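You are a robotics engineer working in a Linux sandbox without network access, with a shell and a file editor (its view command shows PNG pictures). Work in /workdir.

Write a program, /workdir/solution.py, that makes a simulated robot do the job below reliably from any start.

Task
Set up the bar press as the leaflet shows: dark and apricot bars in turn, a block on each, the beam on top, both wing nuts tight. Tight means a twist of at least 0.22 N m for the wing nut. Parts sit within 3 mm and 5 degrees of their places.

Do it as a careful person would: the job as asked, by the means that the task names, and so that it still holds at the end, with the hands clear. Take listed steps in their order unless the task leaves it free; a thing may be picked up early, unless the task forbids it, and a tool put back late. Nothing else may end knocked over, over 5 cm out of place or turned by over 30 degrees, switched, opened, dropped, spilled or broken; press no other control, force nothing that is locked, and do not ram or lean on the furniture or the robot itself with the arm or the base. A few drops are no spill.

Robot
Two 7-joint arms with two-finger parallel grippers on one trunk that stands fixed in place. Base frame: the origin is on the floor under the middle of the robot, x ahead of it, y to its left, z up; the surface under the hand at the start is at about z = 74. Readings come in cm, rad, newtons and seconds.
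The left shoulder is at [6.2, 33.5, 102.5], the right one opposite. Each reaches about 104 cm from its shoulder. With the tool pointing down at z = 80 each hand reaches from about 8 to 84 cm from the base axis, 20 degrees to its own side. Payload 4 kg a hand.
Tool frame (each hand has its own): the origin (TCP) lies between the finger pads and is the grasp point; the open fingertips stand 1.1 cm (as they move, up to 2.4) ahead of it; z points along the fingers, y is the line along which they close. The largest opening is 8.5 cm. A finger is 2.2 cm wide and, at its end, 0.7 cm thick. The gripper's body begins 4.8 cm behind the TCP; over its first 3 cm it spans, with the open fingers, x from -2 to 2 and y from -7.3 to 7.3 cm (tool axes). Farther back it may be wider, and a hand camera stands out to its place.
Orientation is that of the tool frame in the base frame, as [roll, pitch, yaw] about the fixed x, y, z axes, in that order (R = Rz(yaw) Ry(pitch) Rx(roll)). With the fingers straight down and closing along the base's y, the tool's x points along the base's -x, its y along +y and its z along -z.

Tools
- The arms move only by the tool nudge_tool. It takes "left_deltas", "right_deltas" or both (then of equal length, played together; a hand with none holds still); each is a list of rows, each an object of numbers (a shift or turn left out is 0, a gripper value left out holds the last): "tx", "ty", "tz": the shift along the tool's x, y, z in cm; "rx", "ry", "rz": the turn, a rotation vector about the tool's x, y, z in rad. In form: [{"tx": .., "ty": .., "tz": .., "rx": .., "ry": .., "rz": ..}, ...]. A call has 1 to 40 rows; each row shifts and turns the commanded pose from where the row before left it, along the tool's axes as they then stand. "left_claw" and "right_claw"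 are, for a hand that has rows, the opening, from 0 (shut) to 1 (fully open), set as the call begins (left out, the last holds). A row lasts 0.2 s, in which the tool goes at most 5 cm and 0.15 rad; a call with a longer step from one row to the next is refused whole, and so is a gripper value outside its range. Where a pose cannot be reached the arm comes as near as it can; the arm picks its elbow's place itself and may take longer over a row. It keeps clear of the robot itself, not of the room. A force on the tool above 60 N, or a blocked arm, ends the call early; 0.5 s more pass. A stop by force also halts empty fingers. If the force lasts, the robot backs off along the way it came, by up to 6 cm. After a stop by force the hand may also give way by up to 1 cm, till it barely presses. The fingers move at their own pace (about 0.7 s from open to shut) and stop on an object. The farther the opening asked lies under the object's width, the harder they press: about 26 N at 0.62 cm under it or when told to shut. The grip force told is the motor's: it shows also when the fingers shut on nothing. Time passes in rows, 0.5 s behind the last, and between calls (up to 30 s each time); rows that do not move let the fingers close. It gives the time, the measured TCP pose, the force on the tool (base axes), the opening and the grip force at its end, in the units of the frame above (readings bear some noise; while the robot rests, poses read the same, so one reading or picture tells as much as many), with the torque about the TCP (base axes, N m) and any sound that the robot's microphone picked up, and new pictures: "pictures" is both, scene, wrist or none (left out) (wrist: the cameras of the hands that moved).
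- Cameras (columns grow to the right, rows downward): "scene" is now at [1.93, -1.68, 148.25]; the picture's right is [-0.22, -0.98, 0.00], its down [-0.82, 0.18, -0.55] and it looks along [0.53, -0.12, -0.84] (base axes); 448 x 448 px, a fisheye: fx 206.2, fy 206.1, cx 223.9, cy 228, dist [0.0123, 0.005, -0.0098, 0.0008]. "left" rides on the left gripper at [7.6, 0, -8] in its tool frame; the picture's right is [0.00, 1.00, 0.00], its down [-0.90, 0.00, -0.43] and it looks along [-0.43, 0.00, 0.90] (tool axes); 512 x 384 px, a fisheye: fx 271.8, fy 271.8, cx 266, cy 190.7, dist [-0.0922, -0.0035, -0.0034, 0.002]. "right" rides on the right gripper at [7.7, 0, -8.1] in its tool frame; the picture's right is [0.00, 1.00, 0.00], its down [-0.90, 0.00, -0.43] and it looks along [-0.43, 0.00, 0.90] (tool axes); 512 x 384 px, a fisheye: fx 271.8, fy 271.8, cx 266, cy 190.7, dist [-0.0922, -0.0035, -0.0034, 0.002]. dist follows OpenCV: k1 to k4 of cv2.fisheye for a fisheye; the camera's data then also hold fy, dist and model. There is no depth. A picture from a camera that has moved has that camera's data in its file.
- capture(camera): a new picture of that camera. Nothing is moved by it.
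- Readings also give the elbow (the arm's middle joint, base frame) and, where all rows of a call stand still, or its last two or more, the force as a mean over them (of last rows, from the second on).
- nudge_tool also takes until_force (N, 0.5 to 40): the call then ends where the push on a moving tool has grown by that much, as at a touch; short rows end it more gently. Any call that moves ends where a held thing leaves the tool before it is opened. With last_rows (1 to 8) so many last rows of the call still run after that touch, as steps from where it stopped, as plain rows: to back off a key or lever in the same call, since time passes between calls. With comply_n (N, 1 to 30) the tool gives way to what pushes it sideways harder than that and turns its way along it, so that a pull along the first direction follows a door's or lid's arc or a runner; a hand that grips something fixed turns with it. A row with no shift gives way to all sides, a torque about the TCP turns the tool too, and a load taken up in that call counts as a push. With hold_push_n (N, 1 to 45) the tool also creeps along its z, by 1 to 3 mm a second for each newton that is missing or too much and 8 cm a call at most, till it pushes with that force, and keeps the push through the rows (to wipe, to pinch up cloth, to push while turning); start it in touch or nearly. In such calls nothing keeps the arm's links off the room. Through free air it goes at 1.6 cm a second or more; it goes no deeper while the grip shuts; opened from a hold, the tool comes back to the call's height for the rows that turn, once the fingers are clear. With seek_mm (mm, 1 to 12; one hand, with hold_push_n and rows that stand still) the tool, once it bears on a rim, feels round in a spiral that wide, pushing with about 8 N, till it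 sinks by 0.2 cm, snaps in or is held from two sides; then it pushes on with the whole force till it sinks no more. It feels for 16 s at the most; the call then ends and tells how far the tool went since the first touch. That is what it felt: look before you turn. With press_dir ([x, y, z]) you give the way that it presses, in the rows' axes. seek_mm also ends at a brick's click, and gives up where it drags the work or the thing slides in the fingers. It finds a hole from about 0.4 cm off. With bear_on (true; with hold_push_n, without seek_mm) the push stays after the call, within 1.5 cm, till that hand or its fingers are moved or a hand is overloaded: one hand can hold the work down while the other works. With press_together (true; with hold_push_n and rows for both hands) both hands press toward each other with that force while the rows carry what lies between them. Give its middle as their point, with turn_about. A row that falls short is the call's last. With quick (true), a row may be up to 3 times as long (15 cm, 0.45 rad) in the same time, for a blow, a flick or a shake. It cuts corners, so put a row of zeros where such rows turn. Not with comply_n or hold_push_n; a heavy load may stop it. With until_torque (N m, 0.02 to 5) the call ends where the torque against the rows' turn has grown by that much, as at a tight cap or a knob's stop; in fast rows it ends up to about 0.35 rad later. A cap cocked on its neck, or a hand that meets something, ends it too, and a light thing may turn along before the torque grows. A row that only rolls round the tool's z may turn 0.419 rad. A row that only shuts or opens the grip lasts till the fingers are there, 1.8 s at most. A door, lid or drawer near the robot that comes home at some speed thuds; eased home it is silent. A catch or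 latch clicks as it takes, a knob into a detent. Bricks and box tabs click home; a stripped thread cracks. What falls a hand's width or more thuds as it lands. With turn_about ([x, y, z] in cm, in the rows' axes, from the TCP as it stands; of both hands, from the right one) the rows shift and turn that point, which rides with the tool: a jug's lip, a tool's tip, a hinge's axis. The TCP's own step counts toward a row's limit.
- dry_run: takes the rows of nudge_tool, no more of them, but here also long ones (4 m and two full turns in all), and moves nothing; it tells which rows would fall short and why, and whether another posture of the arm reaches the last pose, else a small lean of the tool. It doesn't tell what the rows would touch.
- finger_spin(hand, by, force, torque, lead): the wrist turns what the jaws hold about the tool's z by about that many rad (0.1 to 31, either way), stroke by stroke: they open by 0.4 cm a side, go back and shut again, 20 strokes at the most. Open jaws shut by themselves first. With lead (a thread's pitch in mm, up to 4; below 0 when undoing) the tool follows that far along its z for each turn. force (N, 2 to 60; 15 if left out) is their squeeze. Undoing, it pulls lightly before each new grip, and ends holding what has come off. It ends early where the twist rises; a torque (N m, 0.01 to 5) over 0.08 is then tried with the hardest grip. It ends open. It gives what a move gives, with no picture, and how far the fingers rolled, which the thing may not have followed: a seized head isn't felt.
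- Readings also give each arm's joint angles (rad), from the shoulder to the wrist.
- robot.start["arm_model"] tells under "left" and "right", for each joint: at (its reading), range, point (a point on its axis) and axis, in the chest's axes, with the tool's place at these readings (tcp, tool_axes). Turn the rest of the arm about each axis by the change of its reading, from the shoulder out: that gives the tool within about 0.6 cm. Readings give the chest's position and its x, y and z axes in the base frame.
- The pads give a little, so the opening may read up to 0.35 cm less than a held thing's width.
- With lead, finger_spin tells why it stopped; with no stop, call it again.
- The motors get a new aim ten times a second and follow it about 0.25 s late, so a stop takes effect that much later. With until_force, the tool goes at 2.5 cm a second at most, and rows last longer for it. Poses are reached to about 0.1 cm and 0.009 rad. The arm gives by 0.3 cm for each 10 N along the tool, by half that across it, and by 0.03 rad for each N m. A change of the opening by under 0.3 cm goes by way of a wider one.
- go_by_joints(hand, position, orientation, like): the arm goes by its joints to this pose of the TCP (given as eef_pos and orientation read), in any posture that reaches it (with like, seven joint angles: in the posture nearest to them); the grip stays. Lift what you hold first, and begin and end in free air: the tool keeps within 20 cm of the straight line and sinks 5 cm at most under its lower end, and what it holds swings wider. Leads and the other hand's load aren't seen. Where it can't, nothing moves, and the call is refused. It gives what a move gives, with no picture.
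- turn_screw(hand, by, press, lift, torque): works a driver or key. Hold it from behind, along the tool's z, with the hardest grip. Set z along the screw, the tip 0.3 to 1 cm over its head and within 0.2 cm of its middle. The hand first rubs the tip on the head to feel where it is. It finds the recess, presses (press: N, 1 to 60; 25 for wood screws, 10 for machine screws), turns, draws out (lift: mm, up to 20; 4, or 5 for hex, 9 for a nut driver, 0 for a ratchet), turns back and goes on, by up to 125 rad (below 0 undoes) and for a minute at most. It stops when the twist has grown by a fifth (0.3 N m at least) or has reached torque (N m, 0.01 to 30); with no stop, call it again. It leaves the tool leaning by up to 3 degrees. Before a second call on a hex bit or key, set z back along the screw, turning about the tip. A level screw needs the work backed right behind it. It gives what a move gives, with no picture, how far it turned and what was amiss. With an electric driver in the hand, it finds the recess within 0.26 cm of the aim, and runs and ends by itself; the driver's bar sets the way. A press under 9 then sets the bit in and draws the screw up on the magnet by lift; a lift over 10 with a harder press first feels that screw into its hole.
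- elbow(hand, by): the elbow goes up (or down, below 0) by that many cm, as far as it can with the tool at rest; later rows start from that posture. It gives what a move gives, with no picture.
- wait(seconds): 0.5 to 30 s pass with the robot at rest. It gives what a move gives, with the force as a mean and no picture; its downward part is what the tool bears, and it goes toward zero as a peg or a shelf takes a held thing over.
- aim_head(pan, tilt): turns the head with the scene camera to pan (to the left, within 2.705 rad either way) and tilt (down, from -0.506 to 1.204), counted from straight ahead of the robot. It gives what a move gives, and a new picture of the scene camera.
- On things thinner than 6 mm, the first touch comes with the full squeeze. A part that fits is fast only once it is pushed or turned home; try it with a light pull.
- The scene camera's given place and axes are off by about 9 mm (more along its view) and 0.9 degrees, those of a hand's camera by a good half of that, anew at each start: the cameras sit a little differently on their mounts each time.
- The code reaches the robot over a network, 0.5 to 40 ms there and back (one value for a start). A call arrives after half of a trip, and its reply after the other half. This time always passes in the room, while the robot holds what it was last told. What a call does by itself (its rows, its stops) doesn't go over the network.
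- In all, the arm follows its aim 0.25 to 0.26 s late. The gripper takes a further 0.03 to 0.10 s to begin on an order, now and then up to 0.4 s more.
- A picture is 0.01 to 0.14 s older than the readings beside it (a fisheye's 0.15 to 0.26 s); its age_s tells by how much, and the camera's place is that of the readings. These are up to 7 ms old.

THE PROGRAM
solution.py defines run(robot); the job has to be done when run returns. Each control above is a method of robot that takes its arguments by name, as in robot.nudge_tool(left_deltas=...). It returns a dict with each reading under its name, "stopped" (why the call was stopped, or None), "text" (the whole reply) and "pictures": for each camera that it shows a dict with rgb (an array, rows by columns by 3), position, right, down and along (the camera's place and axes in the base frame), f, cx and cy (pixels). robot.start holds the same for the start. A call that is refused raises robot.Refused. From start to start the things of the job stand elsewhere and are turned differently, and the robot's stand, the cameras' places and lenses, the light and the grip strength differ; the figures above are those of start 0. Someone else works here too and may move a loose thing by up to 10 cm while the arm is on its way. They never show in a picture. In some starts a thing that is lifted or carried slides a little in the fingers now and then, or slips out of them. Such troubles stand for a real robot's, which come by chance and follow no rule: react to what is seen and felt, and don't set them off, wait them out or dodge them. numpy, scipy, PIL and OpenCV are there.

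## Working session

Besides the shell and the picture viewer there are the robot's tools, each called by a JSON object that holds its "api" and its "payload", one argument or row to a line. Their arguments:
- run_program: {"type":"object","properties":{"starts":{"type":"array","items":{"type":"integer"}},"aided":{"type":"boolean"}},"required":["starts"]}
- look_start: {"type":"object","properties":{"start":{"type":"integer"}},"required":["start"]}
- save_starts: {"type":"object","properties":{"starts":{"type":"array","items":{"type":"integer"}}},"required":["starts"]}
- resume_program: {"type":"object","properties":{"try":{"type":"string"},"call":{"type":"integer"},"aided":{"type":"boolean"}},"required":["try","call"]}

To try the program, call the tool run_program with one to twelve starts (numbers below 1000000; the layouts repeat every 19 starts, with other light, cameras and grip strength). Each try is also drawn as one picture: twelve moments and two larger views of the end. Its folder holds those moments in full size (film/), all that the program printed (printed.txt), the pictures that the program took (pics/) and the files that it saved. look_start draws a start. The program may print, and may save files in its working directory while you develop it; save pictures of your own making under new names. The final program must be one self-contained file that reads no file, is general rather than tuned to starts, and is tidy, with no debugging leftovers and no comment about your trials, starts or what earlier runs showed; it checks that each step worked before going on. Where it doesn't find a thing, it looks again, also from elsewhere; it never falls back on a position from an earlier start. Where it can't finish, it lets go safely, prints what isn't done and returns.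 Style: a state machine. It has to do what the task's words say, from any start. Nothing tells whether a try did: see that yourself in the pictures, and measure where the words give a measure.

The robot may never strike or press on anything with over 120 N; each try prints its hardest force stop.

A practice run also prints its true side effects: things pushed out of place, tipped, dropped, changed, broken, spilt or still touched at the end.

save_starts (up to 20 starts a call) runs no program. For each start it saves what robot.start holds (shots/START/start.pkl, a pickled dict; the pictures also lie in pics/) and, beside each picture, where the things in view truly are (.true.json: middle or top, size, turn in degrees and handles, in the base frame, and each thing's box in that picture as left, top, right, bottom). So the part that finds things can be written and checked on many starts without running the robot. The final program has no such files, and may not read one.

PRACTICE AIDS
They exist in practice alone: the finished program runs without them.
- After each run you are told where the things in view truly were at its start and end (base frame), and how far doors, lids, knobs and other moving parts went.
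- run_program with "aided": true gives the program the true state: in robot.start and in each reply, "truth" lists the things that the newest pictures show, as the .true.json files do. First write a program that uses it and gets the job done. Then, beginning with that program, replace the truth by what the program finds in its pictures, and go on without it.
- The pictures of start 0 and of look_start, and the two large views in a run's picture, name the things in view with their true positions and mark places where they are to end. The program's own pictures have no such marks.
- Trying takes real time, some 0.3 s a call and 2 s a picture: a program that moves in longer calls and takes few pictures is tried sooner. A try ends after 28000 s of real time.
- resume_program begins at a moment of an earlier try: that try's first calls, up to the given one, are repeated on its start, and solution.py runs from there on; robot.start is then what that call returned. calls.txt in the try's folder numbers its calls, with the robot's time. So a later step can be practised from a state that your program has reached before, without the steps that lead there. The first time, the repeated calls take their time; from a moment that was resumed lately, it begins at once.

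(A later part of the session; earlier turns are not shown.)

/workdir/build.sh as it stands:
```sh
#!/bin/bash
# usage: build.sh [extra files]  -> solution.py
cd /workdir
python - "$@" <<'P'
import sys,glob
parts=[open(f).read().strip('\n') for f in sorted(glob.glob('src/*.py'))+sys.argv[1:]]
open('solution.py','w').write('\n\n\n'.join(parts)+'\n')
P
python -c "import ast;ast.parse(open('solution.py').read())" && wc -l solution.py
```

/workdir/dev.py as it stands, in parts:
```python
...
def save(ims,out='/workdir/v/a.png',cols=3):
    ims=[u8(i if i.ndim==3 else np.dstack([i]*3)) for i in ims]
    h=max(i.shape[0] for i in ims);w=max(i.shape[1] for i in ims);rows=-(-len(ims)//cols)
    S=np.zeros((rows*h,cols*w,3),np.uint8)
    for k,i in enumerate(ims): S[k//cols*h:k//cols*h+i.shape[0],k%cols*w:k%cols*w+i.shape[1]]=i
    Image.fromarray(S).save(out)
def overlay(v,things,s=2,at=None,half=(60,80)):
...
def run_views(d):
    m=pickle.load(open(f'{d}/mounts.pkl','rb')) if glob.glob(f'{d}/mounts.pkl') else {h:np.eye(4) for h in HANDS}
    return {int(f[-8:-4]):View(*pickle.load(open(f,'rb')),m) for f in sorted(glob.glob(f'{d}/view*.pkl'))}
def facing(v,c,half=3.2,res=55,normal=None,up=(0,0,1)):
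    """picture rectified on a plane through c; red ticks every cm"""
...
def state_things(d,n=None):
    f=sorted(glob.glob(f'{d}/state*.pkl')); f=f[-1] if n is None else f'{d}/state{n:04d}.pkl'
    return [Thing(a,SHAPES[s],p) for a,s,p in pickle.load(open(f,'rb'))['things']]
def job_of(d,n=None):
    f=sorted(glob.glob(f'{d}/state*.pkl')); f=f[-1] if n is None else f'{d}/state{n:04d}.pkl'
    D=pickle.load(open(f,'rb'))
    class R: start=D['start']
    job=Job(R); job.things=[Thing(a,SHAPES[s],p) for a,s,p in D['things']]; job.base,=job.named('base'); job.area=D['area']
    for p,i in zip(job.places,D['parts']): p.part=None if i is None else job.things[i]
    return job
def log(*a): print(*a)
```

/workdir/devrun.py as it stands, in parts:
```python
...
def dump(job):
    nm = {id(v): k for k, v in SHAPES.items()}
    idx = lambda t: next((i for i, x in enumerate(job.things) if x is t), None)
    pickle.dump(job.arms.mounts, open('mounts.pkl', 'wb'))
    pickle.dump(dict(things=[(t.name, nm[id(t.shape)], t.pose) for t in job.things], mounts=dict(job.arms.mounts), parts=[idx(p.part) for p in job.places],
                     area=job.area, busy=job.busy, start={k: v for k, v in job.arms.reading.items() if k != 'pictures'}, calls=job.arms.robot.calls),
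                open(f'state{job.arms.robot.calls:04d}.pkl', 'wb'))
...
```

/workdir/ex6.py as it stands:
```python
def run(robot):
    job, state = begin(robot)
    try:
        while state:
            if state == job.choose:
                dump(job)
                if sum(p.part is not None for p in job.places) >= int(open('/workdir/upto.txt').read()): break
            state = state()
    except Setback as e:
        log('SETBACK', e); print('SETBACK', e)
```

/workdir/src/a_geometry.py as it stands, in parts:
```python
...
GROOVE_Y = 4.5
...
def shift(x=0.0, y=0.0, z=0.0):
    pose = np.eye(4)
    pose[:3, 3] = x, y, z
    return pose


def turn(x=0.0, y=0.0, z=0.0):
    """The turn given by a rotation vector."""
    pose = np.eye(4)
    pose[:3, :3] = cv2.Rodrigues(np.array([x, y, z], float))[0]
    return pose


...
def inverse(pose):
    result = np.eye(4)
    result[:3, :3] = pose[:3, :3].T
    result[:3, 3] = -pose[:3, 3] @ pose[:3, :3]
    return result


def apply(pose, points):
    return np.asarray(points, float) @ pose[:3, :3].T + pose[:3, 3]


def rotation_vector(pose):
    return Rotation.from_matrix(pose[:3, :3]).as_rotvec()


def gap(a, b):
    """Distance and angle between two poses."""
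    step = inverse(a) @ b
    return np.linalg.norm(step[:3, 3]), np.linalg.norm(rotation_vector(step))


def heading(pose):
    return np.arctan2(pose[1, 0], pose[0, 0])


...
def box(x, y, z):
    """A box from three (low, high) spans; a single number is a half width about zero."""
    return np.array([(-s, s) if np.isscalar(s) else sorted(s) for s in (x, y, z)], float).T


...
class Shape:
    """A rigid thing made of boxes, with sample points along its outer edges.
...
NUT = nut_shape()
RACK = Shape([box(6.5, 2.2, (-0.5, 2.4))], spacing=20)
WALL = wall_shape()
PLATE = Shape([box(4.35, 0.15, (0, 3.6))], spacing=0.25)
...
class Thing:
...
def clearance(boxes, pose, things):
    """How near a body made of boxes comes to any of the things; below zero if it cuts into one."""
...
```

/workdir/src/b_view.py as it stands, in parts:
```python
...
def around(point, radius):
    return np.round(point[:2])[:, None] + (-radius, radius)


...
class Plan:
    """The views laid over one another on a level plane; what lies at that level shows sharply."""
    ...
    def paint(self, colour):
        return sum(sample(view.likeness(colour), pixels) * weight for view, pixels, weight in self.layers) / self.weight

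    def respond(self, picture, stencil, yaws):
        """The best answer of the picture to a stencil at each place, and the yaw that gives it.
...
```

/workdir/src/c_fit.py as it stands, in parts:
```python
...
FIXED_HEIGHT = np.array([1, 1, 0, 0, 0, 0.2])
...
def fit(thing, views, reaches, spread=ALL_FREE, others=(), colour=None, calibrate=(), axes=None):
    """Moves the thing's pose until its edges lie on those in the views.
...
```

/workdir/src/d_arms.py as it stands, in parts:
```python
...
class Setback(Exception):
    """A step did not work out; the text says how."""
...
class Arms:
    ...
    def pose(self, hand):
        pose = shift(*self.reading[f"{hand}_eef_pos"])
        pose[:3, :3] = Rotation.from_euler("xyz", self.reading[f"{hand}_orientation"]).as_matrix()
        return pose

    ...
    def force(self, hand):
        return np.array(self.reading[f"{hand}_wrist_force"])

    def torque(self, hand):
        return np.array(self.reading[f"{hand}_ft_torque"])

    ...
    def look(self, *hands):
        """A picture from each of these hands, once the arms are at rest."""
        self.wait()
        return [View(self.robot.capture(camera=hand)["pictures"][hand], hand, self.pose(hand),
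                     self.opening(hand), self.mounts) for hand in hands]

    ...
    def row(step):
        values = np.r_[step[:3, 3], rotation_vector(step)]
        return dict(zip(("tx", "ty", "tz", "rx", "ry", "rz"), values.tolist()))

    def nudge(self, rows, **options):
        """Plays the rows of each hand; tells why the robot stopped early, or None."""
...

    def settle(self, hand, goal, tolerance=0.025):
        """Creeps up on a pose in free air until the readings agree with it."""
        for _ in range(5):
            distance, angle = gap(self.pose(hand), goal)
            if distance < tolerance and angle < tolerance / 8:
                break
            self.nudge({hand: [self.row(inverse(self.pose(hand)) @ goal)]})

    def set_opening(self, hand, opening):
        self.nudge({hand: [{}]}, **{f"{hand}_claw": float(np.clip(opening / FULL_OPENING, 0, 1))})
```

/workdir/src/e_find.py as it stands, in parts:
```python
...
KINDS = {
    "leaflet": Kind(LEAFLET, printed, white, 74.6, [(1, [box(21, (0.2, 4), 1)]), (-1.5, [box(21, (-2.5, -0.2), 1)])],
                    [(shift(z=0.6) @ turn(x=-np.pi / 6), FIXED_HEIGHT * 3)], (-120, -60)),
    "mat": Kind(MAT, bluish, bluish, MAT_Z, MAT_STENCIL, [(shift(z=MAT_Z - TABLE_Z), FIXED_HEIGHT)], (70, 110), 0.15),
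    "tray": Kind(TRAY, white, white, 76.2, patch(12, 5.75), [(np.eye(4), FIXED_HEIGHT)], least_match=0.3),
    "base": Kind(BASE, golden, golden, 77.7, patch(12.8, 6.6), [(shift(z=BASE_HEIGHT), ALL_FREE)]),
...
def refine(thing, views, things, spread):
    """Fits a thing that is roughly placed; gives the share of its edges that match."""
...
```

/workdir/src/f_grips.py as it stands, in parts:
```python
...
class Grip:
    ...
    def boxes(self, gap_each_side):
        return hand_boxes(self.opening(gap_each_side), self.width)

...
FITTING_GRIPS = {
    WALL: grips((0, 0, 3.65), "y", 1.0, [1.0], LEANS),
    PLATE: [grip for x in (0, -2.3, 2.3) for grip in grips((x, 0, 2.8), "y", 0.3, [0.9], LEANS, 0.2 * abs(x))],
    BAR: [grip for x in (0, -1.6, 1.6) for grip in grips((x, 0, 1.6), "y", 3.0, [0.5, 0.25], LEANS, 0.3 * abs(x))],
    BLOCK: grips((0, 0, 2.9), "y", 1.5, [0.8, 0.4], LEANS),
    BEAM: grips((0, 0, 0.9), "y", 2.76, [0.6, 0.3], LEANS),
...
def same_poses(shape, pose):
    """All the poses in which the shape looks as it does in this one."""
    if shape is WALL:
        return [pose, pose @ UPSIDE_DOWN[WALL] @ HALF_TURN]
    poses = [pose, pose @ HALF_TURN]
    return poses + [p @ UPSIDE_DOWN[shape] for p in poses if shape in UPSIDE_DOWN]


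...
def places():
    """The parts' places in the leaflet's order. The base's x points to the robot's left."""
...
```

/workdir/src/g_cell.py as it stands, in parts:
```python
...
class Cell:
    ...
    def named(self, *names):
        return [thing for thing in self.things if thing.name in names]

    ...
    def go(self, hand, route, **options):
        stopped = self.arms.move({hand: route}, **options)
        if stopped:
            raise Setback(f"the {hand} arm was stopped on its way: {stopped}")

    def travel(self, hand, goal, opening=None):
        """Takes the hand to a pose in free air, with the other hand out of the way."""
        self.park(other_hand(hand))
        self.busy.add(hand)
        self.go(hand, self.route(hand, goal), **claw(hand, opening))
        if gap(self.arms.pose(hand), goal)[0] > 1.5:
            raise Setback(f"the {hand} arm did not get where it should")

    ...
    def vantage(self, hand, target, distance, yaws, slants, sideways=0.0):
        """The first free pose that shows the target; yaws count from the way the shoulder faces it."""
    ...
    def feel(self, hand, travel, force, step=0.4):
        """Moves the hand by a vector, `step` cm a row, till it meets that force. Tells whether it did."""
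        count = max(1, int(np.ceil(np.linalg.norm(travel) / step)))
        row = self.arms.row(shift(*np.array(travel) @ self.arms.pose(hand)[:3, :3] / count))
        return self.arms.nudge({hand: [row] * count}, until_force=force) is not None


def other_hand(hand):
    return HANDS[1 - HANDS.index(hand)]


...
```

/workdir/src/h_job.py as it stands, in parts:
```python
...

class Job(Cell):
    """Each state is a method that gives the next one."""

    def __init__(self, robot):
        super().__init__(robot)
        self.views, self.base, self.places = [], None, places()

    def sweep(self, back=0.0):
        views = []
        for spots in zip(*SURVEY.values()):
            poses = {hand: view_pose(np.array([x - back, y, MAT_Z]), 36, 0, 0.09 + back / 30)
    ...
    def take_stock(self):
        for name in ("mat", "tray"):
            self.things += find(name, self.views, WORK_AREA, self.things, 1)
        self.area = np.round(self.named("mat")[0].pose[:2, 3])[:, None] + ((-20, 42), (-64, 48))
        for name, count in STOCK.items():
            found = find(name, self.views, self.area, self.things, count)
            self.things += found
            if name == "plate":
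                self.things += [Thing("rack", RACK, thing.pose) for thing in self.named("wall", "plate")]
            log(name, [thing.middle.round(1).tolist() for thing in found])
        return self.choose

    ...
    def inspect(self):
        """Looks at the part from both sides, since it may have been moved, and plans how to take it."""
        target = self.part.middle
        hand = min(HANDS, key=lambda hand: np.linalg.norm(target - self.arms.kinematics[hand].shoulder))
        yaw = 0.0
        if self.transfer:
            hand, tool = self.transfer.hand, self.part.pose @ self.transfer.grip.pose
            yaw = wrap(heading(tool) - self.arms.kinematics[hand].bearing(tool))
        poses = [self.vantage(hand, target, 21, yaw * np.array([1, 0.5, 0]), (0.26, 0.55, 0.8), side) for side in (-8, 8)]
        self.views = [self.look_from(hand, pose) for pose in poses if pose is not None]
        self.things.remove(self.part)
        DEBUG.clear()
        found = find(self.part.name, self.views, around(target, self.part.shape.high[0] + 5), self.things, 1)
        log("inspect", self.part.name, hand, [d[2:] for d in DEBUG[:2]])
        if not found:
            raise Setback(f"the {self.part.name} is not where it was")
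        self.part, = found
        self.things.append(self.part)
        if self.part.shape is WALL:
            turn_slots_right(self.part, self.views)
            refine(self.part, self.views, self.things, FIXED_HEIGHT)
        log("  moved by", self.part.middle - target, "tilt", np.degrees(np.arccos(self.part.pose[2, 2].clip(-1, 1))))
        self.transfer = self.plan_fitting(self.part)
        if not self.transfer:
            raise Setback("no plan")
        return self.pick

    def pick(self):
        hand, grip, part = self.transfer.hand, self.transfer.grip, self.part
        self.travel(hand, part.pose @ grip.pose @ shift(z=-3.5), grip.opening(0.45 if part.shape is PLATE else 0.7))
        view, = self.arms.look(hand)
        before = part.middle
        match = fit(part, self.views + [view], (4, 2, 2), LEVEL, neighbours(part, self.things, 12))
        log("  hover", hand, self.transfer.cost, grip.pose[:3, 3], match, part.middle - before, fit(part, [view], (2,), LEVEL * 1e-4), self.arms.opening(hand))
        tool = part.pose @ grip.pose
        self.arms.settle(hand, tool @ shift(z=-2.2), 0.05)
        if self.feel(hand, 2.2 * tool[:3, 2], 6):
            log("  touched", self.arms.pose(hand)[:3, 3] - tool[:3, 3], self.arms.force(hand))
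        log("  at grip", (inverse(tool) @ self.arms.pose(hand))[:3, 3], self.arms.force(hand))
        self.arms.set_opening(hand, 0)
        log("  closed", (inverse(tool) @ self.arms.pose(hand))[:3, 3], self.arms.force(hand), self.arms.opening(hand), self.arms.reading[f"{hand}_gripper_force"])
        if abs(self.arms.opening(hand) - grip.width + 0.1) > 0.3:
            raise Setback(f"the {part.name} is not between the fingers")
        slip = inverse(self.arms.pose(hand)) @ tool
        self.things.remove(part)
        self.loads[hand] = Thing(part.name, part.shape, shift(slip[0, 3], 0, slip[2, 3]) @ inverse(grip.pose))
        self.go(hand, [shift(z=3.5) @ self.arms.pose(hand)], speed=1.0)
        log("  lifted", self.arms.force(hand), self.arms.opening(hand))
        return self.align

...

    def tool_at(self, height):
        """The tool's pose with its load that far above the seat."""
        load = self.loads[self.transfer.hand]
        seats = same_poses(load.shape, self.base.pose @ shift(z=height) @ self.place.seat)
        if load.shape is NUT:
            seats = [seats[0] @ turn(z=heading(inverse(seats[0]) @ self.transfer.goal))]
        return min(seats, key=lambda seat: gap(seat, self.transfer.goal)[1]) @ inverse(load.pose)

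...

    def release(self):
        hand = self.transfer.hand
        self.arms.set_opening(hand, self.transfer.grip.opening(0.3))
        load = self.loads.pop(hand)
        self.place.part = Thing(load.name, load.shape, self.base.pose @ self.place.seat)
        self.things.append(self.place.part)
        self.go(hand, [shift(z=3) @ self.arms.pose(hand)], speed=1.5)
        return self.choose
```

```bash
cd /workdir && python - <<'E'
s=open('src/d_arms.py').read()
a=s.index("    def settle("); b=s.index("    def set_opening")
s=s[:a].rstrip('\n')+'''

    def settle(self, hand, goal):
        """Goes exactly to a pose close by. The arm ignores tiny steps, so each correction rides on a larger one."""
        for gain in (1, 0.6, 0.6, 0.6, 0.6):
            error = rotation_vector(inverse(self.pose(hand)) @ goal)
            if abs(error[2]) < 0.002 and np.linalg.norm(error) < 0.008:
                break
            self.nudge({hand: [self.row(turn(z=0.025)), self.row(turn(z=-0.025) @ turn(*gain * error))]})
        for gain in (1, 0.7, 0.7, 0.7):
            error = goal[:3, 3] - self.pose(hand)[:3, 3]
            if np.linalg.norm(error * (1, 1, 0.3)) < 0.03:
                break
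            self.nudge({hand: self.steps(hand, gain * error + (0, 0, 0.4), 1) + self.steps(hand, (0, 0, -0.4), 0.2)})

    def steps(self, hand, travel, length):
        """Rows of up to that length that shift the hand by a vector."""
        count = max(1, int(np.ceil(np.linalg.norm(travel) / length - 1e-6)))
        return [self.row(shift(*np.array(travel) @ self.pose(hand)[:3, :3] / count))] * count

'''+s[b:]
open('src/d_arms.py','w').write(s)
s=open('src/g_cell.py').read()
a=s.index("        count = max(1, int(np.ceil(np.linalg.norm(travel) / step)))"); b=s.index("\n\ndef other_hand")
s=s[:a]+"        return self.arms.nudge({hand: self.arms.steps(hand, travel, step)}, until_force=force) is not None\n"+s[b:]
open('src/g_cell.py','w').write(s)
s=open('src/h_job.py').read()
s=s.replace("""        self.arms.settle(hand, tool @ shift(z=-2.2), 0.05)
""","""        self.go(hand, [tool @ shift(z=-2.2)], speed=1.0)
""")
a=s.index("    def tool_at("); b=s.index("    def release(")
s=s[:a]+'''    def seat(self):
        """The place in the base's frame. Plates, bars and blocks go by the walls, which have some play."""
        walls = [(inverse(self.base.pose) @ place.part.pose - place.seat)[:3, 3] for place in self.places[:2] if place.part]
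        if self.place.name in ("wall", "beam", "nut"):
            return self.place.seat
        x, y, _ = np.mean(walls, axis=0)
        return shift(x, y) @ self.place.seat @ turn(z=(walls[1][0] - walls[0][0]) / (2 * GROOVE_Y))

    def tool_at(self, height, offset=np.eye(4)):
        """The tool's pose with its load that far above the seat."""
        load = self.loads[self.transfer.hand]
        seats = same_poses(load.shape, self.base.pose @ shift(z=height) @ self.seat() @ offset)
        if load.shape is NUT:
            seats = [seats[0] @ turn(z=heading(inverse(seats[0]) @ self.transfer.goal))]
        return min(seats, key=lambda seat: gap(seat, self.transfer.goal)[1]) @ inverse(load.pose)

    def measure(self, hand):
        view, = self.arms.look(hand)
        held = self.held(hand)
        before = held.pose
        match = fit(held, [view], (6, 3, 2), np.array([0.05, 0.03, 0.02, 0, 0.005, 0.004]), axes=view.tool)
        self.loads[hand].pose = inverse(view.tool) @ held.pose
        log("  load", match, (inverse(view.tool) @ held.pose @ inverse(before) @ view.tool)[:3, 3] * 10, rotation_vector(inverse(view.tool) @ held.pose @ inverse(before) @ view.tool) * 1000)
        before = self.base.pose
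        parts = [place.part for place in self.places if place.part]
        match = fit(self.base, [view], (6, 3, 2), FIXED_HEIGHT, parts + [held])
        step = inverse(before) @ self.base.pose
        log("  base", match, step[:3, 3] * 10, heading(step) * 1000)
        for part in parts:
            part.pose = self.base.pose @ inverse(before) @ part.pose
        for place in self.places[:2]:
            if place.part:
                place.part.pose = self.base.pose @ place.seat
                match = fit(place.part, [view], (4, 2, 2), FIXED_HEIGHT * 0.05, [p for p in parts if p is not place.part] + [held, self.base])
                step = inverse(self.base.pose @ place.seat) @ place.part.pose
                log("  wall", match, step[:3, 3] * 10, heading(step) * 1000)

    def align(self):
        hand = self.transfer.hand
        self.travel(hand, self.tool_at(self.place.entry + 0.9))
        self.measure(hand)
        return self.insert

    def insert(self):
        hand, place = self.transfer.hand, self.place
        seat = self.tool_at(0)
        axes = (self.base.pose @ place.seat)[:3, :3]
        def state(tag):
            step = self.arms.pose(hand) @ inverse(seat)
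            held = self.held(hand).pose; want = seat @ self.loads[hand].pose
            log("  " + tag, (held[:3, 3] - want[:3, 3]) @ axes * 10, (rotation_vector(step) @ axes * 1000).round(), self.arms.force(hand) @ axes, self.arms.torque(hand) @ axes, bool(self.arms.reading["stopped"]))
        for x, y in PROBES:
            self.arms.settle(hand, self.tool_at(place.entry + 0.3, shift(x, y)))
            state(f"settled {x, y}")
            blocked = self.feel(hand, (0, 0, -0.8), 3, 0.2)
            state("entered")
            if self.arms.pose(hand)[2, 3] - seat[2, 3] < place.entry - 0.3:
                break
            self.arms.nudge({hand: self.arms.steps(hand, (0, 0, 0.5), 0.5)})
        else:
            raise Setback("blocked")
        release = self.transfer.goal[2, 3] - (self.base.pose @ place.seat)[2, 3] if place.drop else -0.3
        self.feel(hand, (0, 0, seat[2, 3] + release - self.arms.pose(hand)[2, 3]), 5, 0.2)
        state("seated")
        return self.release

'''+s[b:]
s=s.replace("""

class Job(""","""
PROBES = sorted(itertools.product(0.08 * np.arange(-2, 3), 0.06 * np.arange(-3, 4)), key=lambda probe: np.hypot(*probe))


class Job(""")
s=s.replace("for x, y in PROBES:","for x, y in np.round(PROBES[:15], 2).tolist():")
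open('src/h_job.py','w').write(s)
E
cat > t4.py <<'E'
exec(open('/workdir/dev.py').read())
job=job_of('runs/012_start3'); job.place=job.places[2]
w=job.named('plate')[0]
g=FITTING_GRIPS[PLATE][0]
for t in job.things: 
    c=clearance(g.boxes(.45),w.pose@g.pose,[t])
    if c<3: print(t.name,c)
V=run_views('runs/014_start3')
im=[facing(V[k],apply(w.pose,(0,0,1.5)),half=6,res=40) for k in (40,43,46)]
save(im)
E
python t4.py
```

```text
mat 2.3000000000000114
plate 0.4499999999999872
plate 1.3605846891572029
plate 1.3528877067341567
rack -0.4999999999999942
rack -0.14309521677735848
rack -0.15081491541323988
```

View /workdir/v/a.png

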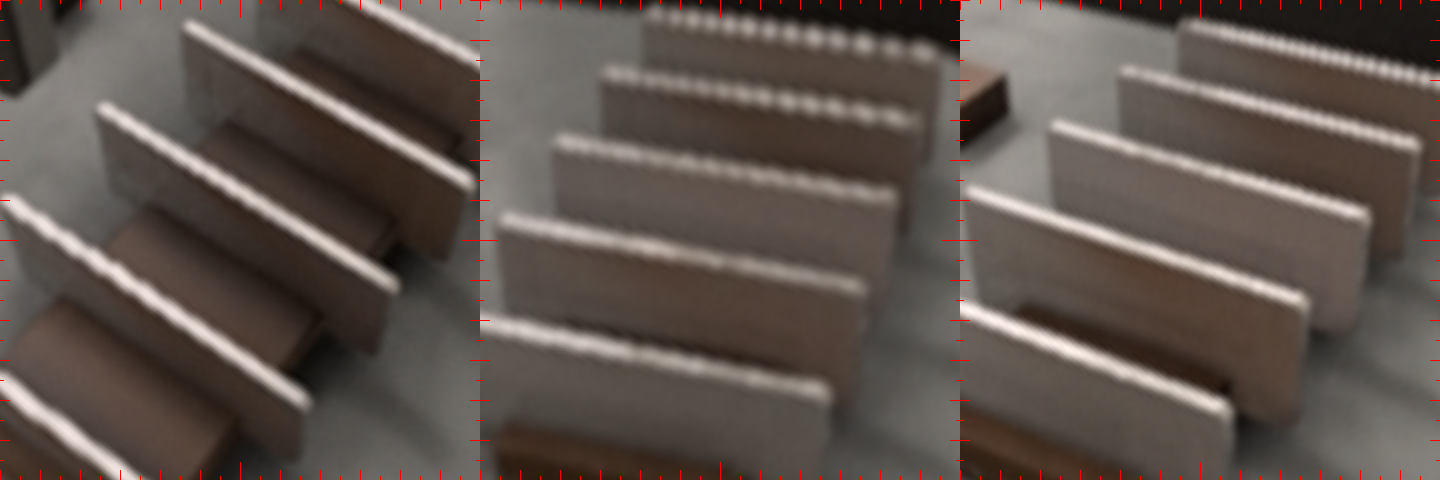

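```bash
cd /workdir && python - <<'E'
s=open('src/h_job.py').read()
s=s.replace("""[Thing("rack", RACK, thing.pose) for thing in self.named("wall", "plate")]""","""[Thing("rack", RACK, t.pose @ shift(z=t.shape.high[2])) for t in self.named("wall", "plate")]""")
open('src/h_job.py','w').write(s)
s=open('src/a_geometry.py').read()
s=s.replace("RACK = Shape([box(6.5, 2.2, (-0.5, 2.4))], spacing=20)","RACK = Shape([box(6.5, 2.2, (-4.4, -2.05))], spacing=20)")
open('src/a_geometry.py','w').write(s)
import pickle,numpy as np
f='runs/012_start3/state0037.pkl'; D=pickle.load(open(f,'rb'))
for n,s,p in D['things']:
    if n=='rack': pass
T=[]
for n,s,p in D['things']:
    if n=='rack':
        p=p.copy(); p[2,3]+=4.4 if p[2,3]>75.85 else 3.6
    T.append((n,s,p))
D['things']=T; pickle.dump(D,open('v/state3.pkl','wb'))
E
echo /workdir/v/state3.pkl > resume.txt; ./build.sh devrun.py ex6.py
```

```text
1252 solution.py
```

{"api": "resume_program", "payload": {
  "try": "012_start3",
  "call": 37,
  "aided": true
}}

```text
start 3: the program ran to its end; ended at 227 s after 117 calls; force stops 0; side effects: press wall0 is still touched; picture: runs/019_start3/film.png
truly, at the start (base frame, cm): press base middle [51.8, 6.0, 80.7], turned -90.0 degrees; side wall middle [56.4, 31.0, 78.1], turned -90.0 degrees; side wall middle [61.2, 31.0, 78.1], turned -90.0 degrees; cross plate middle [36.0, 28.5, 77.6], turned -90.0 degrees; cross plate middle [39.4, 28.5, 77.6], turned -90.0 degrees; cross plate middle [42.8, 28.5, 77.6], turned -90.0 degrees; cross plate middle [46.2, 28.5, 77.6], turned -90.0 degrees; cross plate middle [49.6, 28.5, 77.6], turned -90.0 degrees; dark bar middle [57.1, -22.5, 76.8], turned 145.0 degrees; press block middle [37.5, -13.0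, 77.2], turned 155.0 degrees; apricot bar middle [69.1, -28.2, 75.5], turned 36.0 degrees; press block middle [30.5, -24.0, 77.2], turned -165.0 degrees; dark bar middle [41.3, -39.1, 75.7], turned -131.0 degrees; press block middle [45.9, -13.7, 77.2], turned 15.0 degrees; apricot bar middle [50.7, -39.5, 75.0], turned -56.0 degrees; press block middle [39.5, -30.4, 77.2], turned 116.0 degrees
truly, at the end (base frame, cm): press base middle [51.8, 6.0, 80.7], turned -90.0 degrees; side wall middle [56.3, 7.6, 80.4], turned 90.0 degrees; side wall middle [47.3, 6.1, 79.0], turned 90.0 degrees; cross plate middle [36.0, 28.5, 77.6], turned -90.0 degrees; cross plate middle [39.4, 28.5, 77.6], turned -90.0 degrees; cross plate middle [42.8, 28.5, 77.6], turned -90.0 degrees; cross plate middle [46.2, 28.5, 77.6], turned -90.0 degrees; cross plate middle [49.6, 28.5, 77.6], turned -90.0 degrees; dark bar middle [57.1, -22.5, 76.8], turned 145.0 degrees; press block middle [37.5, -13.0, 77.2], turned 155.0 degrees; apricot bar middle [69.1, -28.2, 75.5], turned 36.0 degrees; press block middle [30.5, -24.0, 77.2], turned -165.0 degrees; dark bar middle [41.3, -39.1, 75.7], turned -131.0 degrees; press block middle [45.9, -13.7, 77.2], turned 15.0 degrees; apricot bar middle [50.7, -39.5, 75.0], turned -56.0 degrees; press block middle [39.5, -30.4, 77.2], turned 116.0 degrees
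SETBACK blocked
```

```bash
cd /workdir && cat runs/019_start3/log.txt | cut -c1-220
```

```text
[87s #43] inspect wall left [(0.61, array([0.6]))]
[87s #43]   moved by [ 0.   -0.04  0.  ] tilt 0.0
[91s #46]   hover left 0.003 [-0.    0.    5.12] 0.831 [0.01 0.   0.11] 0.843 2.4
[93s #48]   at grip [ 0.01 -0.01  0.07] [-0.1 -0.7 -0.1]
[94s #49]   closed [ 0.01 -0.    0.04] [ 0.6 -1.1  0.9] 1.02 27.0
[96s #50]   lifted [ 0.2 -1.   0.1] 1.02
[104s #53]   load 0.735 [0.17 0.93 0.03] [-0.    1.28  3.9 ]
[104s #53]   base 0.983 [ 0.29 -0.03 -0.  ] -0.425
[109s #57]   settled (0.0, 0.0) [ 0.03  0.16 11.03] [-4.  0.  1.] [-0.9 -0.4 -0.9] [ 0.01 -0.01  0.04] False
[110s #58]   entered [-0.18 -0.13  3.33] [-4.  0. -1.] [ 1.6  0.  -0.4] [-0.05  0.03 -0.05] False
[112s #59]   seated [ 0.62 -0.23 -1.17] [-4.  0.  1.] [ 0.1 -0.6 -0.5] [-0.01  0.02 -0.01] True
[124s #67] inspect wall left [(0.61, array([0.52]))]
[124s #67]   moved by [-0.09  1.84  0.  ] tilt 0.0
[132s #70]   hover left 0.003 [-0.    0.    5.12] 0.543 [-0.01  0.01  0.07] 0.672 2.43
[134s #72]   at grip [0.11 0.   0.06] [ 0.3 -0.1 -0.4]
[135s #73]   closed [ 0.07 -0.01  0.04] [ 0.7 -0.4  0.5] 1.01 27.0
[137s #74]   lifted [ 0.3  0.  -1. ] 1.01
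[145s #77]   load 0.547 [ 0.06 -0.35  0.  ] [-0.   -0.05  0.53]
[145s #77]   base 0.809 [-1.35  0.02  0.  ] -2.27
[145s #77]   wall 0.794 [ 1.8  -1.36 -0.  ] -2.701
[149s #81]   settled (0.0, 0.0) [-0.14 -0.13 10.64] [-3.  1.  1.] [ 0.4  1.1 -0.5] [-0.01 -0.02  0.01] False
[150s #82]   entered [-0.03 -0.28  8.04] [-2.  3.  1.] [-0.7  0.6 -0. ] [0.01 0.07 0.06] True
[152s #84]   settled (0.0, -0.06) [-0.03 -0.93 10.84] [-3.  1.  1.] [-0.4  0.5 -0.7] [0.01 0.01 0.01] False
[153s #85]   entered [-0.13 -0.43  8.04] [-3.  1.  1.] [-0.3 -0.5  0.7] [ 0.02  0.01 -0.05] True
[159s #90]   settled (0.0, 0.06) [-0.14 -0.23 11.14] [-3.  1.  1.] [-0.8 -0.2 -1.4] [-0.01 -0.02  0.  ] False
[160s #91]   entered [-0.29  0.27  8.04] [-3.  4. -1.] [1.3  0.91 1.  ] [ 0.03  0.13 -0.01] True
[162s #93]   settled (-0.08, 0.0) [-1.04 -0.13 10.44] [-3.  1.  1.] [ 0.2 -0.8 -0.3] [ 0.03 -0.04  0.02] False
[163s #94]   entered [-0.79  0.23  8.04] [-2.  2.  1.] [-0.  -0.1  0.7] [-0.    0.05 -0.01] True
[168s #99]   settled (0.08, 0.0) [ 1.56 -0.22 11.54] [-3.  1.  1.] [ 0.9 -0.6 -1.1] [ 0.01 -0.   -0.04] False
[170s #100]   entered [ 0.42 -0.17  8.04] [-2.  2.  1.] [0.2 0.8 0.1] [ 0.03  0.07 -0.  ] True
[175s #105]   settled (-0.08, -0.06) [-0.94 -0.13 10.54] [-3.  1.  1.] [ 0.01 -1.3  -1.3 ] [-0.01  0.03 -0.02] False
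[176s #106]   entered [-1.19  0.16  7.94] [-3.  2.  1.] [ 0.5 -0.3  0.5] [ 0.03  0.07 -0.05] True
[179s #109]   settled (-0.08, 0.06) [-0.74  0.67 10.94] [-3.  1.  1.] [-0.3 -0.1 -1.3] [ 0.04  0.01 -0.01] False
[180s #110]   entered [-0.89  0.86  7.74] [-3.  2.  1.] [ 0.6 -0.3  0.5] [0.03 0.04 0.03] True
[185s #115]   settled (0.08, -0.06) [ 1.07 -1.03 10.54] [-3.  1.  1.] [-0.9  0.1 -0.3] [-0.02 -0.03  0.02] False
[187s #116]   entered [ 1.17 -0.27  8.14] [-2.  1.  1.] [-0.5  1.2  0.1] [ 0.06 -0.03  0.07] True
[192s #121]   settled (0.08, 0.06) [ 0.96  0.97 11.04] [-3.  1.  1.] [ 0.3  0.6 -0. ] [ 0.04 -0.04  0.  ] False
[193s #122]   entered [0.51 0.13 8.04] [-2.  2.  1.] [-1.1  0.2 -0.2] [-0.02  0.01  0.06] True
[198s #127]   settled (0.0, -0.12) [ 0.27 -1.13 10.94] [-3.  1.  1.] [0.9 0.4 0.3] [-0.    0.03 -0.04] False
[200s #128]   entered [ 0.37 -1.03  8.15] [-3. -1. -1.] [ 0.9  0.3 -0.5] [-0.01 -0.09 -0.02] True
[202s #130]   settled (0.0, 0.12) [ 0.16  1.17 10.54] [-3.  1.  1.] [-0.4 -0.1 -1.7] [-0.02 -0.02  0.06] False
[203s #131]   entered [0.66 1.37 7.84] [-3.  3. -1.] [0.4 0.2 0.1] [-0.    0.01 -0.02] True
[207s #135]   settled (-0.08, -0.12) [-0.93 -1.53 10.44] [-3.  1.  1.] [ 0.1  0.1 -1.5] [0.02 0.   0.02] False
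[208s #136]   entered [-0.63 -1.13  8.14] [-3. -1.  1.] [-1.1 -0.9 -0.9] [-0.03 -0.07  0.  ] True
[213s #141]   settled (-0.08, 0.12) [-1.04  1.87 10.64] [-3.  1.  1.] [ 0.2 -0.7 -0.9] [ 0.   -0.02  0.  ] False
[215s #142]   entered [-0.89  1.16  7.54] [-3.  2. -1.] [ 0.8 -0.4  0.1] [-0.02 -0.02  0.03] True
[219s #146]   settled (0.08, -0.12) [ 0.77 -1.23 11.44] [-3.  1.  1.] [ 0.  -0.8 -0.9] [ 0.03  0.02 -0.05] False
[220s #147]   entered [ 1.27 -1.33  8.35] [-3. -1. -1.] [-0.2 -0.2  0.7] [ 0.01 -0.06  0.02] True
[225s #152]   settled (0.08, 0.12) [ 1.46  1.18 10.94] [-3.  1.  1.] [ 0.9  0.  -1.1] [-0.02 -0.02  0.01] False
[227s #153]   entered [1.21 0.87 7.44] [-3.  4.  1.] [ 0.7 -0.4  0.8] [0.05 0.1  0.01] True
[227s #154] SETBACK blocked
```

```bash
cd /workdir && cat > t4.py <<'E'
exec(open('/workdir/dev.py').read())
d='runs/019_start3'; V=run_views(d); T=state_things(d); ks=sorted(V); print(ks)
W=[t for t in T if t.name=='wall' and t.pose[2,3]<76.5][0]
vs=[V[k] for k in ks if 60<k<68]
p=Plan(vs,around(W.middle,13.8),80.3); pic=p.paint(white); a,y=p.respond(pic,KINDS['wall'].stencil,np.radians(np.arange(0,180,3.4)))
save([overlay(v,[W],s=1) for v in vs]+[cv2.resize(x[::-1,::-1]*255,None,fx=3.4,fy=3.4) for x in (pic,a)],cols=2)
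E
python t4.py
```

```text
[40, 43, 46, 53, 64, 67, 70, 77]
```

View /workdir/v/a.png

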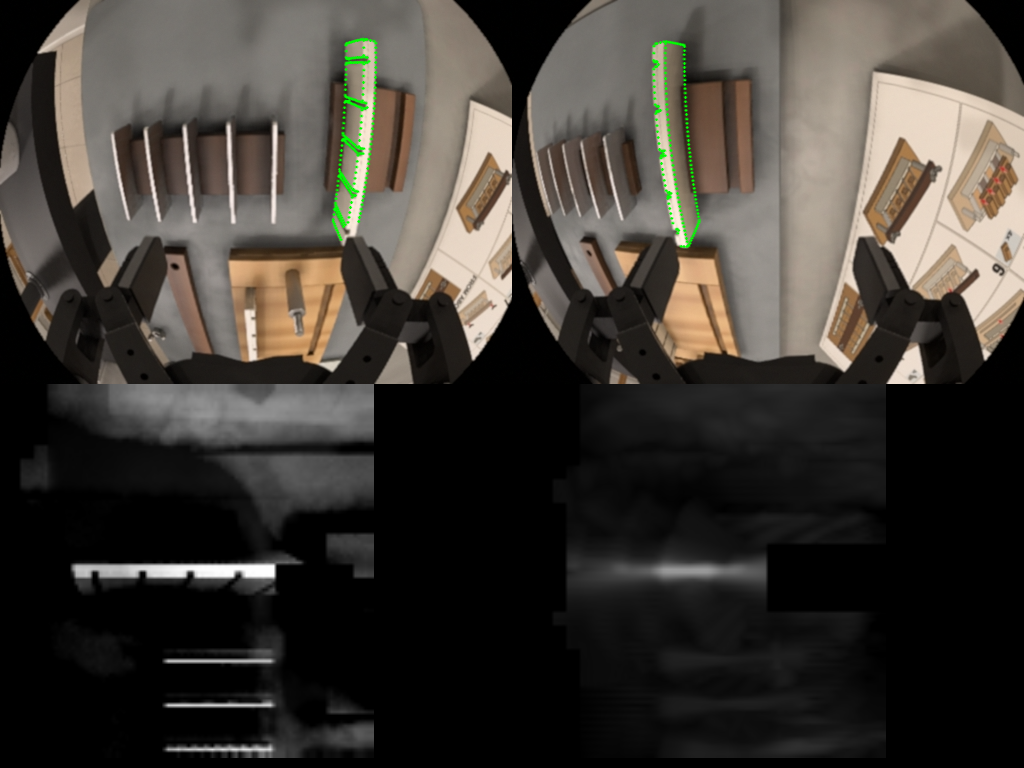

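```bash
cd /workdir && python - <<'E'
s=open('src/h_job.py').read()
s=s.replace("""self.vantage(hand, target, 21, yaw""","""self.vantage(hand, target, 17 + 1.3 * self.part.shape.high[0], yaw""")
s=s.replace("""        if not found:
            raise Setback(f"the {self.part.name} is not where it was")
        self.part, = found
""","""        spread = KINDS[self.part.name].rests[-1][1]
        matches = [refine(guess, self.views, self.things, spread) for guess in [self.part] + found]
        log("  matches", matches)
        if max(matches) < KINDS[self.part.name].least_match:
            raise Setback(f"the {self.part.name} is not where it was")
        self.part = ([self.part] + found)[np.argmax(matches)]
""")
open('src/h_job.py','w').write(s)
E
./build.sh devrun.py ex6.py; ls runs/019_start3/state*; echo /workdir/runs/019_start3/state0061.pkl > resume.txt; echo 15 > upto.txt
```

```text
1255 solution.py
runs/019_start3/state0037.pkl
runs/019_start3/state0061.pkl
```

{"api": "resume_program", "payload": {
  "try": "019_start3",
  "call": 61,
  "aided": true
}}

```text
start 3: the program ran to its end; ended at 223 s after 95 calls; force stops 0; side effects: press wall0 is still touched; picture: runs/020_start3/film.png
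truly, at the start (base frame, cm): press base middle [51.8, 6.0, 80.7], turned -90.0 degrees; side wall middle [56.4, 31.0, 78.1], turned -90.0 degrees; side wall middle [61.2, 31.0, 78.1], turned -90.0 degrees; cross plate middle [36.0, 28.5, 77.6], turned -90.0 degrees; cross plate middle [39.4, 28.5, 77.6], turned -90.0 degrees; cross plate middle [42.8, 28.5, 77.6], turned -90.0 degrees; cross plate middle [46.2, 28.5, 77.6], turned -90.0 degrees; cross plate middle [49.6, 28.5, 77.6], turned -90.0 degrees; dark bar middle [57.1, -22.5, 76.8], turned 145.0 degrees; press block middle [37.5, -13.0, 77.2], turned 155.0 degrees; apricot bar middle [69.1, -28.2, 75.5], turned 36.0 degrees; press block middle [30.5, -24.0, 77.2], turned -165.0 degrees; dark bar middle [41.3, -39.1, 75.7], turned -131.0 degrees; press block middle [45.9, -13.7, 77.2], turned 15.0 degrees; apricot bar middle [50.7, -39.5, 75.0], turned -56.0 degrees; press block middle [39.5, -30.4, 77.2], turned 116.0 degrees
truly, at the end (base frame, cm): press base middle [51.8, 6.0, 80.7], turned -90.0 degrees; side wall middle [56.3, 5.8, 80.4], turned -90.0 degrees; side wall middle [47.3, 6.0, 79.5], turned 90.0 degrees; cross plate middle [36.0, 28.5, 77.6], turned -90.0 degrees; cross plate middle [39.4, 28.5, 77.6], turned -90.0 degrees; cross plate middle [42.8, 28.5, 77.6], turned -90.0 degrees; cross plate middle [46.2, 28.5, 77.6], turned -90.0 degrees; cross plate middle [49.6, 28.5, 77.6], turned -90.0 degrees; dark bar middle [57.1, -22.5, 76.8], turned 145.0 degrees; press block middle [37.5, -13.0, 77.2], turned 155.0 degrees; apricot bar middle [69.1, -28.2, 75.5], turned 36.0 degrees; press block middle [30.5, -24.0, 77.2], turned -165.0 degrees; dark bar middle [41.3, -39.1, 75.7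], turned -131.0 degrees; press block middle [45.9, -13.7, 77.2], turned 15.0 degrees; apricot bar middle [50.7, -39.5, 75.0], turned -56.0 degrees; press block middle [39.5, -30.4, 77.2], turned 116.0 degrees
SETBACK blocked
```

```bash
cd /workdir && cat runs/020_start3/log.txt | cut -c1-160
```

```text
[123s #67] inspect wall left [(0.77, array([0.65]))]
[123s #67]   matches [np.float64(0.8607242339832869), np.float64(0.651685393258427)]
[123s #67]   moved by [-0.05 -0.01  0.  ] tilt 0.0
[127s #70]   hover left 0.003 [-0.    0.    5.12] 0.851 [0.02 0.03 0.1 ] 0.802 2.45
[130s #72]   at grip [-0.05  0.02 -0.  ] [-0.3 -0.6  0.5]
[131s #73]   closed [-0.05  0.02  0.02] [-0.9  0.1 -0.8] 1.0 26.6
[133s #74]   lifted [-0.2 -0.2 -0.7] 1.0
[137s #77]   load 0.805 [ 0.21 -0.24  0.01] [0.   0.43 0.7 ]
[137s #77]   base 0.871 [-1.29 -0.12  0.  ] -0.597
[137s #77]   wall 0.463 [ 0.5  -0.47 -0.  ] 4.933
[143s #82]   settled (0.0, 0.0) [ 0.58  0.81 11.17] [ 4. -2. -1.] [ 0.6 -0.7 -0.8] [ 0.01 -0.05  0.  ] False
[144s #83]   entered [0.39 0.35 8.16] [ 5. -4. -1.] [ 0.4 -0.3 -0.6] [-0.04 -0.01 -0.02] True
[150s #89]   settled (0.0, -0.06) [ 0.08 -0.06 10.77] [-5. -0.  1.] [ 0.6  0.3 -0.5] [-0.01 -0.02 -0.02] False
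[151s #90]   entered [0.49 0.43 8.07] [-5. -2.  1.] [ 0.3 -0.1 -0.8] [ 0.02 -0.07  0.01] True
[154s #93]   settled (0.0, 0.06) [-0.02  0.34 11.57] [-5. -0.  1.] [-0.1  0.3 -1. ] [-0.02 -0.    0.01] False
[156s #94]   entered [0.38 0.43 8.17] [-5. -0.  1.] [-0.2  0.4 -0. ] [ 0.03 -0.06  0.02] True
[161s #99]   settled (-0.08, 0.0) [-1.12  0.54 11.77] [-5. -0.  1.] [-0.9 -0.  -0.6] [-0.01 -0.   -0.02] False
[162s #100]   entered [-0.71  0.43  7.56] [-5. -4.  1.] [ 0.  -0.8  0.2] [ 0.01 -0.08 -0.02] True
[167s #105]   settled (0.08, 0.0) [ 0.48  0.44 10.07] [-5. -0.  1.] [ 0.1  0.1 -0.6] [-0.03  0.01 -0.  ] False
[169s #106]   entered [0.89 0.33 6.97] [-3. -0.  1.] [-0.8 -0.1 -0.3] [-0.    0.03 -0.  ] True
[173s #110]   settled (-0.08, -0.06) [-1.02 -0.77 10.87] [-5. -0.  1.] [ 0.4 -0.2 -0.6] [-0.02 -0.02  0.  ] False
[175s #111]   entered [-0.86  0.33  6.16] [-3. -3.  3.] [-0.   1.4  0.5] [ 0.03 -0.11  0.  ] True
[178s #114]   settled (-0.08, 0.06) [-0.62  0.54 10.87] [-5. -0.  1.] [ 0.1  0.4 -0.5] [ 0.01  0.06 -0.01] False
[179s #115]   entered [-0.51  0.43  6.07] [-5. -2.  1.] [-1.3  0.4 -0.4] [-0.01 -0.03  0.05] True
[183s #119]   settled (0.08, -0.06) [ 0.68 -0.86 10.87] [-5. -0.  1.] [ 0.1 -0.1 -0.4] [-0.01  0.01 -0.01] False
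[184s #120]   entered [2.29 0.23 5.87] [-5. -2.  1.] [-0.6  0.3  0.8] [ 0.   -0.04 -0.02] True
[190s #125]   settled (0.08, 0.06) [ 1.08 -0.26 10.37] [-5. -0.  1.] [-0.1  0.4 -0.3] [-0.    0.01  0.02] False
[191s #126]   entered [0.59 0.23 5.67] [-3. -2.  1.] [-0.7 -0.7  0.2] [ 0.04 -0.02  0.  ] True
[193s #128]   settled (0.0, -0.12) [ 0.08 -1.36 10.67] [-5. -0.  2.] [-0.2 -0.6 -1.2] [ 0.02 -0.03  0.  ] False
[194s #129]   entered [ 0.48 -0.96 10.17] [-5. -0.  1.] [0.9 0.2 0. ] [-0.    0.02 -0.03] True
[196s #131]   settled (0.0, 0.12) [ 0.08  0.94 10.07] [-5. -0.  1.] [ 0.6 -0.  -0.8] [-0.04  0.02 -0.01] False
[197s #132]   entered [0.79 0.63 5.97] [-5. -2.  1.] [ 0.8 -0.4  0.4] [-0.02 -0.07 -0.01] True
[203s #137]   settled (-0.08, -0.12) [-1.02 -1.47 11.17] [-5. -0.  1.] [ 0.6  0.9 -0.2] [ 0.01 -0.04  0.02] False
[204s #138]   entered [-1.42 -1.17  9.67] [-5.  2.  1.] [ 0.4 -0.1 -0.5] [-0.    0.08 -0.  ] True
[209s #143]   settled (-0.08, 0.12) [-0.92  1.34 11.17] [-5. -0.  1.] [-0.   0.5 -0.3] [-0.    0.    0.03] False
[210s #144]   entered [-0.21  0.43  6.27] [-5. -2.  1.] [-0.1 -0.8 -0.4] [ 0.02 -0.02 -0.02] True
[216s #149]   settled (0.08, -0.12) [ 0.68 -1.86 10.87] [-5. -0.  1.] [ 0.5  0.3 -0.6] [-0.01 -0.03 -0.04] False
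[217s #150]   entered [ 0.99 -1.46  9.27] [-5. -0.  1.] [ 0.6  0.1 -0.1] [ 0.03  0.03 -0.  ] True
[221s #154]   settled (0.08, 0.12) [ 0.78  0.84 10.37] [-5. -0.  1.] [-0.7  0.7 -1.1] [0.02 0.   0.05] False
[222s #155]   entered [1.59 0.73 6.77] [-5. -2.  1.] [ 0.3 -1.1  0.7] [-0.01 -0.06  0.  ] True
[223s #156] SETBACK blocked
```

```bash
cd /workdir && cat > t4.py <<'E'
exec(open('/workdir/dev.py').read())
ims=[]
for d,k,n in (('runs/019_start3',53,37),('runs/020_start3',77,61)):
    V=run_views(d); T=state_things(d,n); v=V[k]; B=[t for t in T if t.name=='base'][0]
    best=None
    for g in FITTING_GRIPS[WALL]:
        if abs(g.pose[2,2])>.9999:
            H=Thing('wall',WALL,v.tool@inverse(g.pose)); p0=H.pose
            m=fit(H,[v],(6,3,2),np.array([0.05, 0.03, 0.02, 0, 0.005, 0.004]),axes=v.tool); print(m,(inverse(v.tool)@H.pose@inverse(p0)@v.tool)[:3,3])
            if best is None or m>best[0]: best=(m,H)
    ims.append(overlay(v,[B,best[1]]+[t for t in T if t.name=='wall' and t.pose[2,3]>76.5],s=3)[:900,200:1200])
save(ims,cols=2)
E
python t4.py
```

```text
0.6951219512195121 [0.06 0.09 0.  ]
0.7763157894736842 [0.01 0.09 0.  ]
0.7922077922077922 [ 0.06 -0.02  0.  ]
0.7142857142857143 [-0.03 -0.02 -0.  ]
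```

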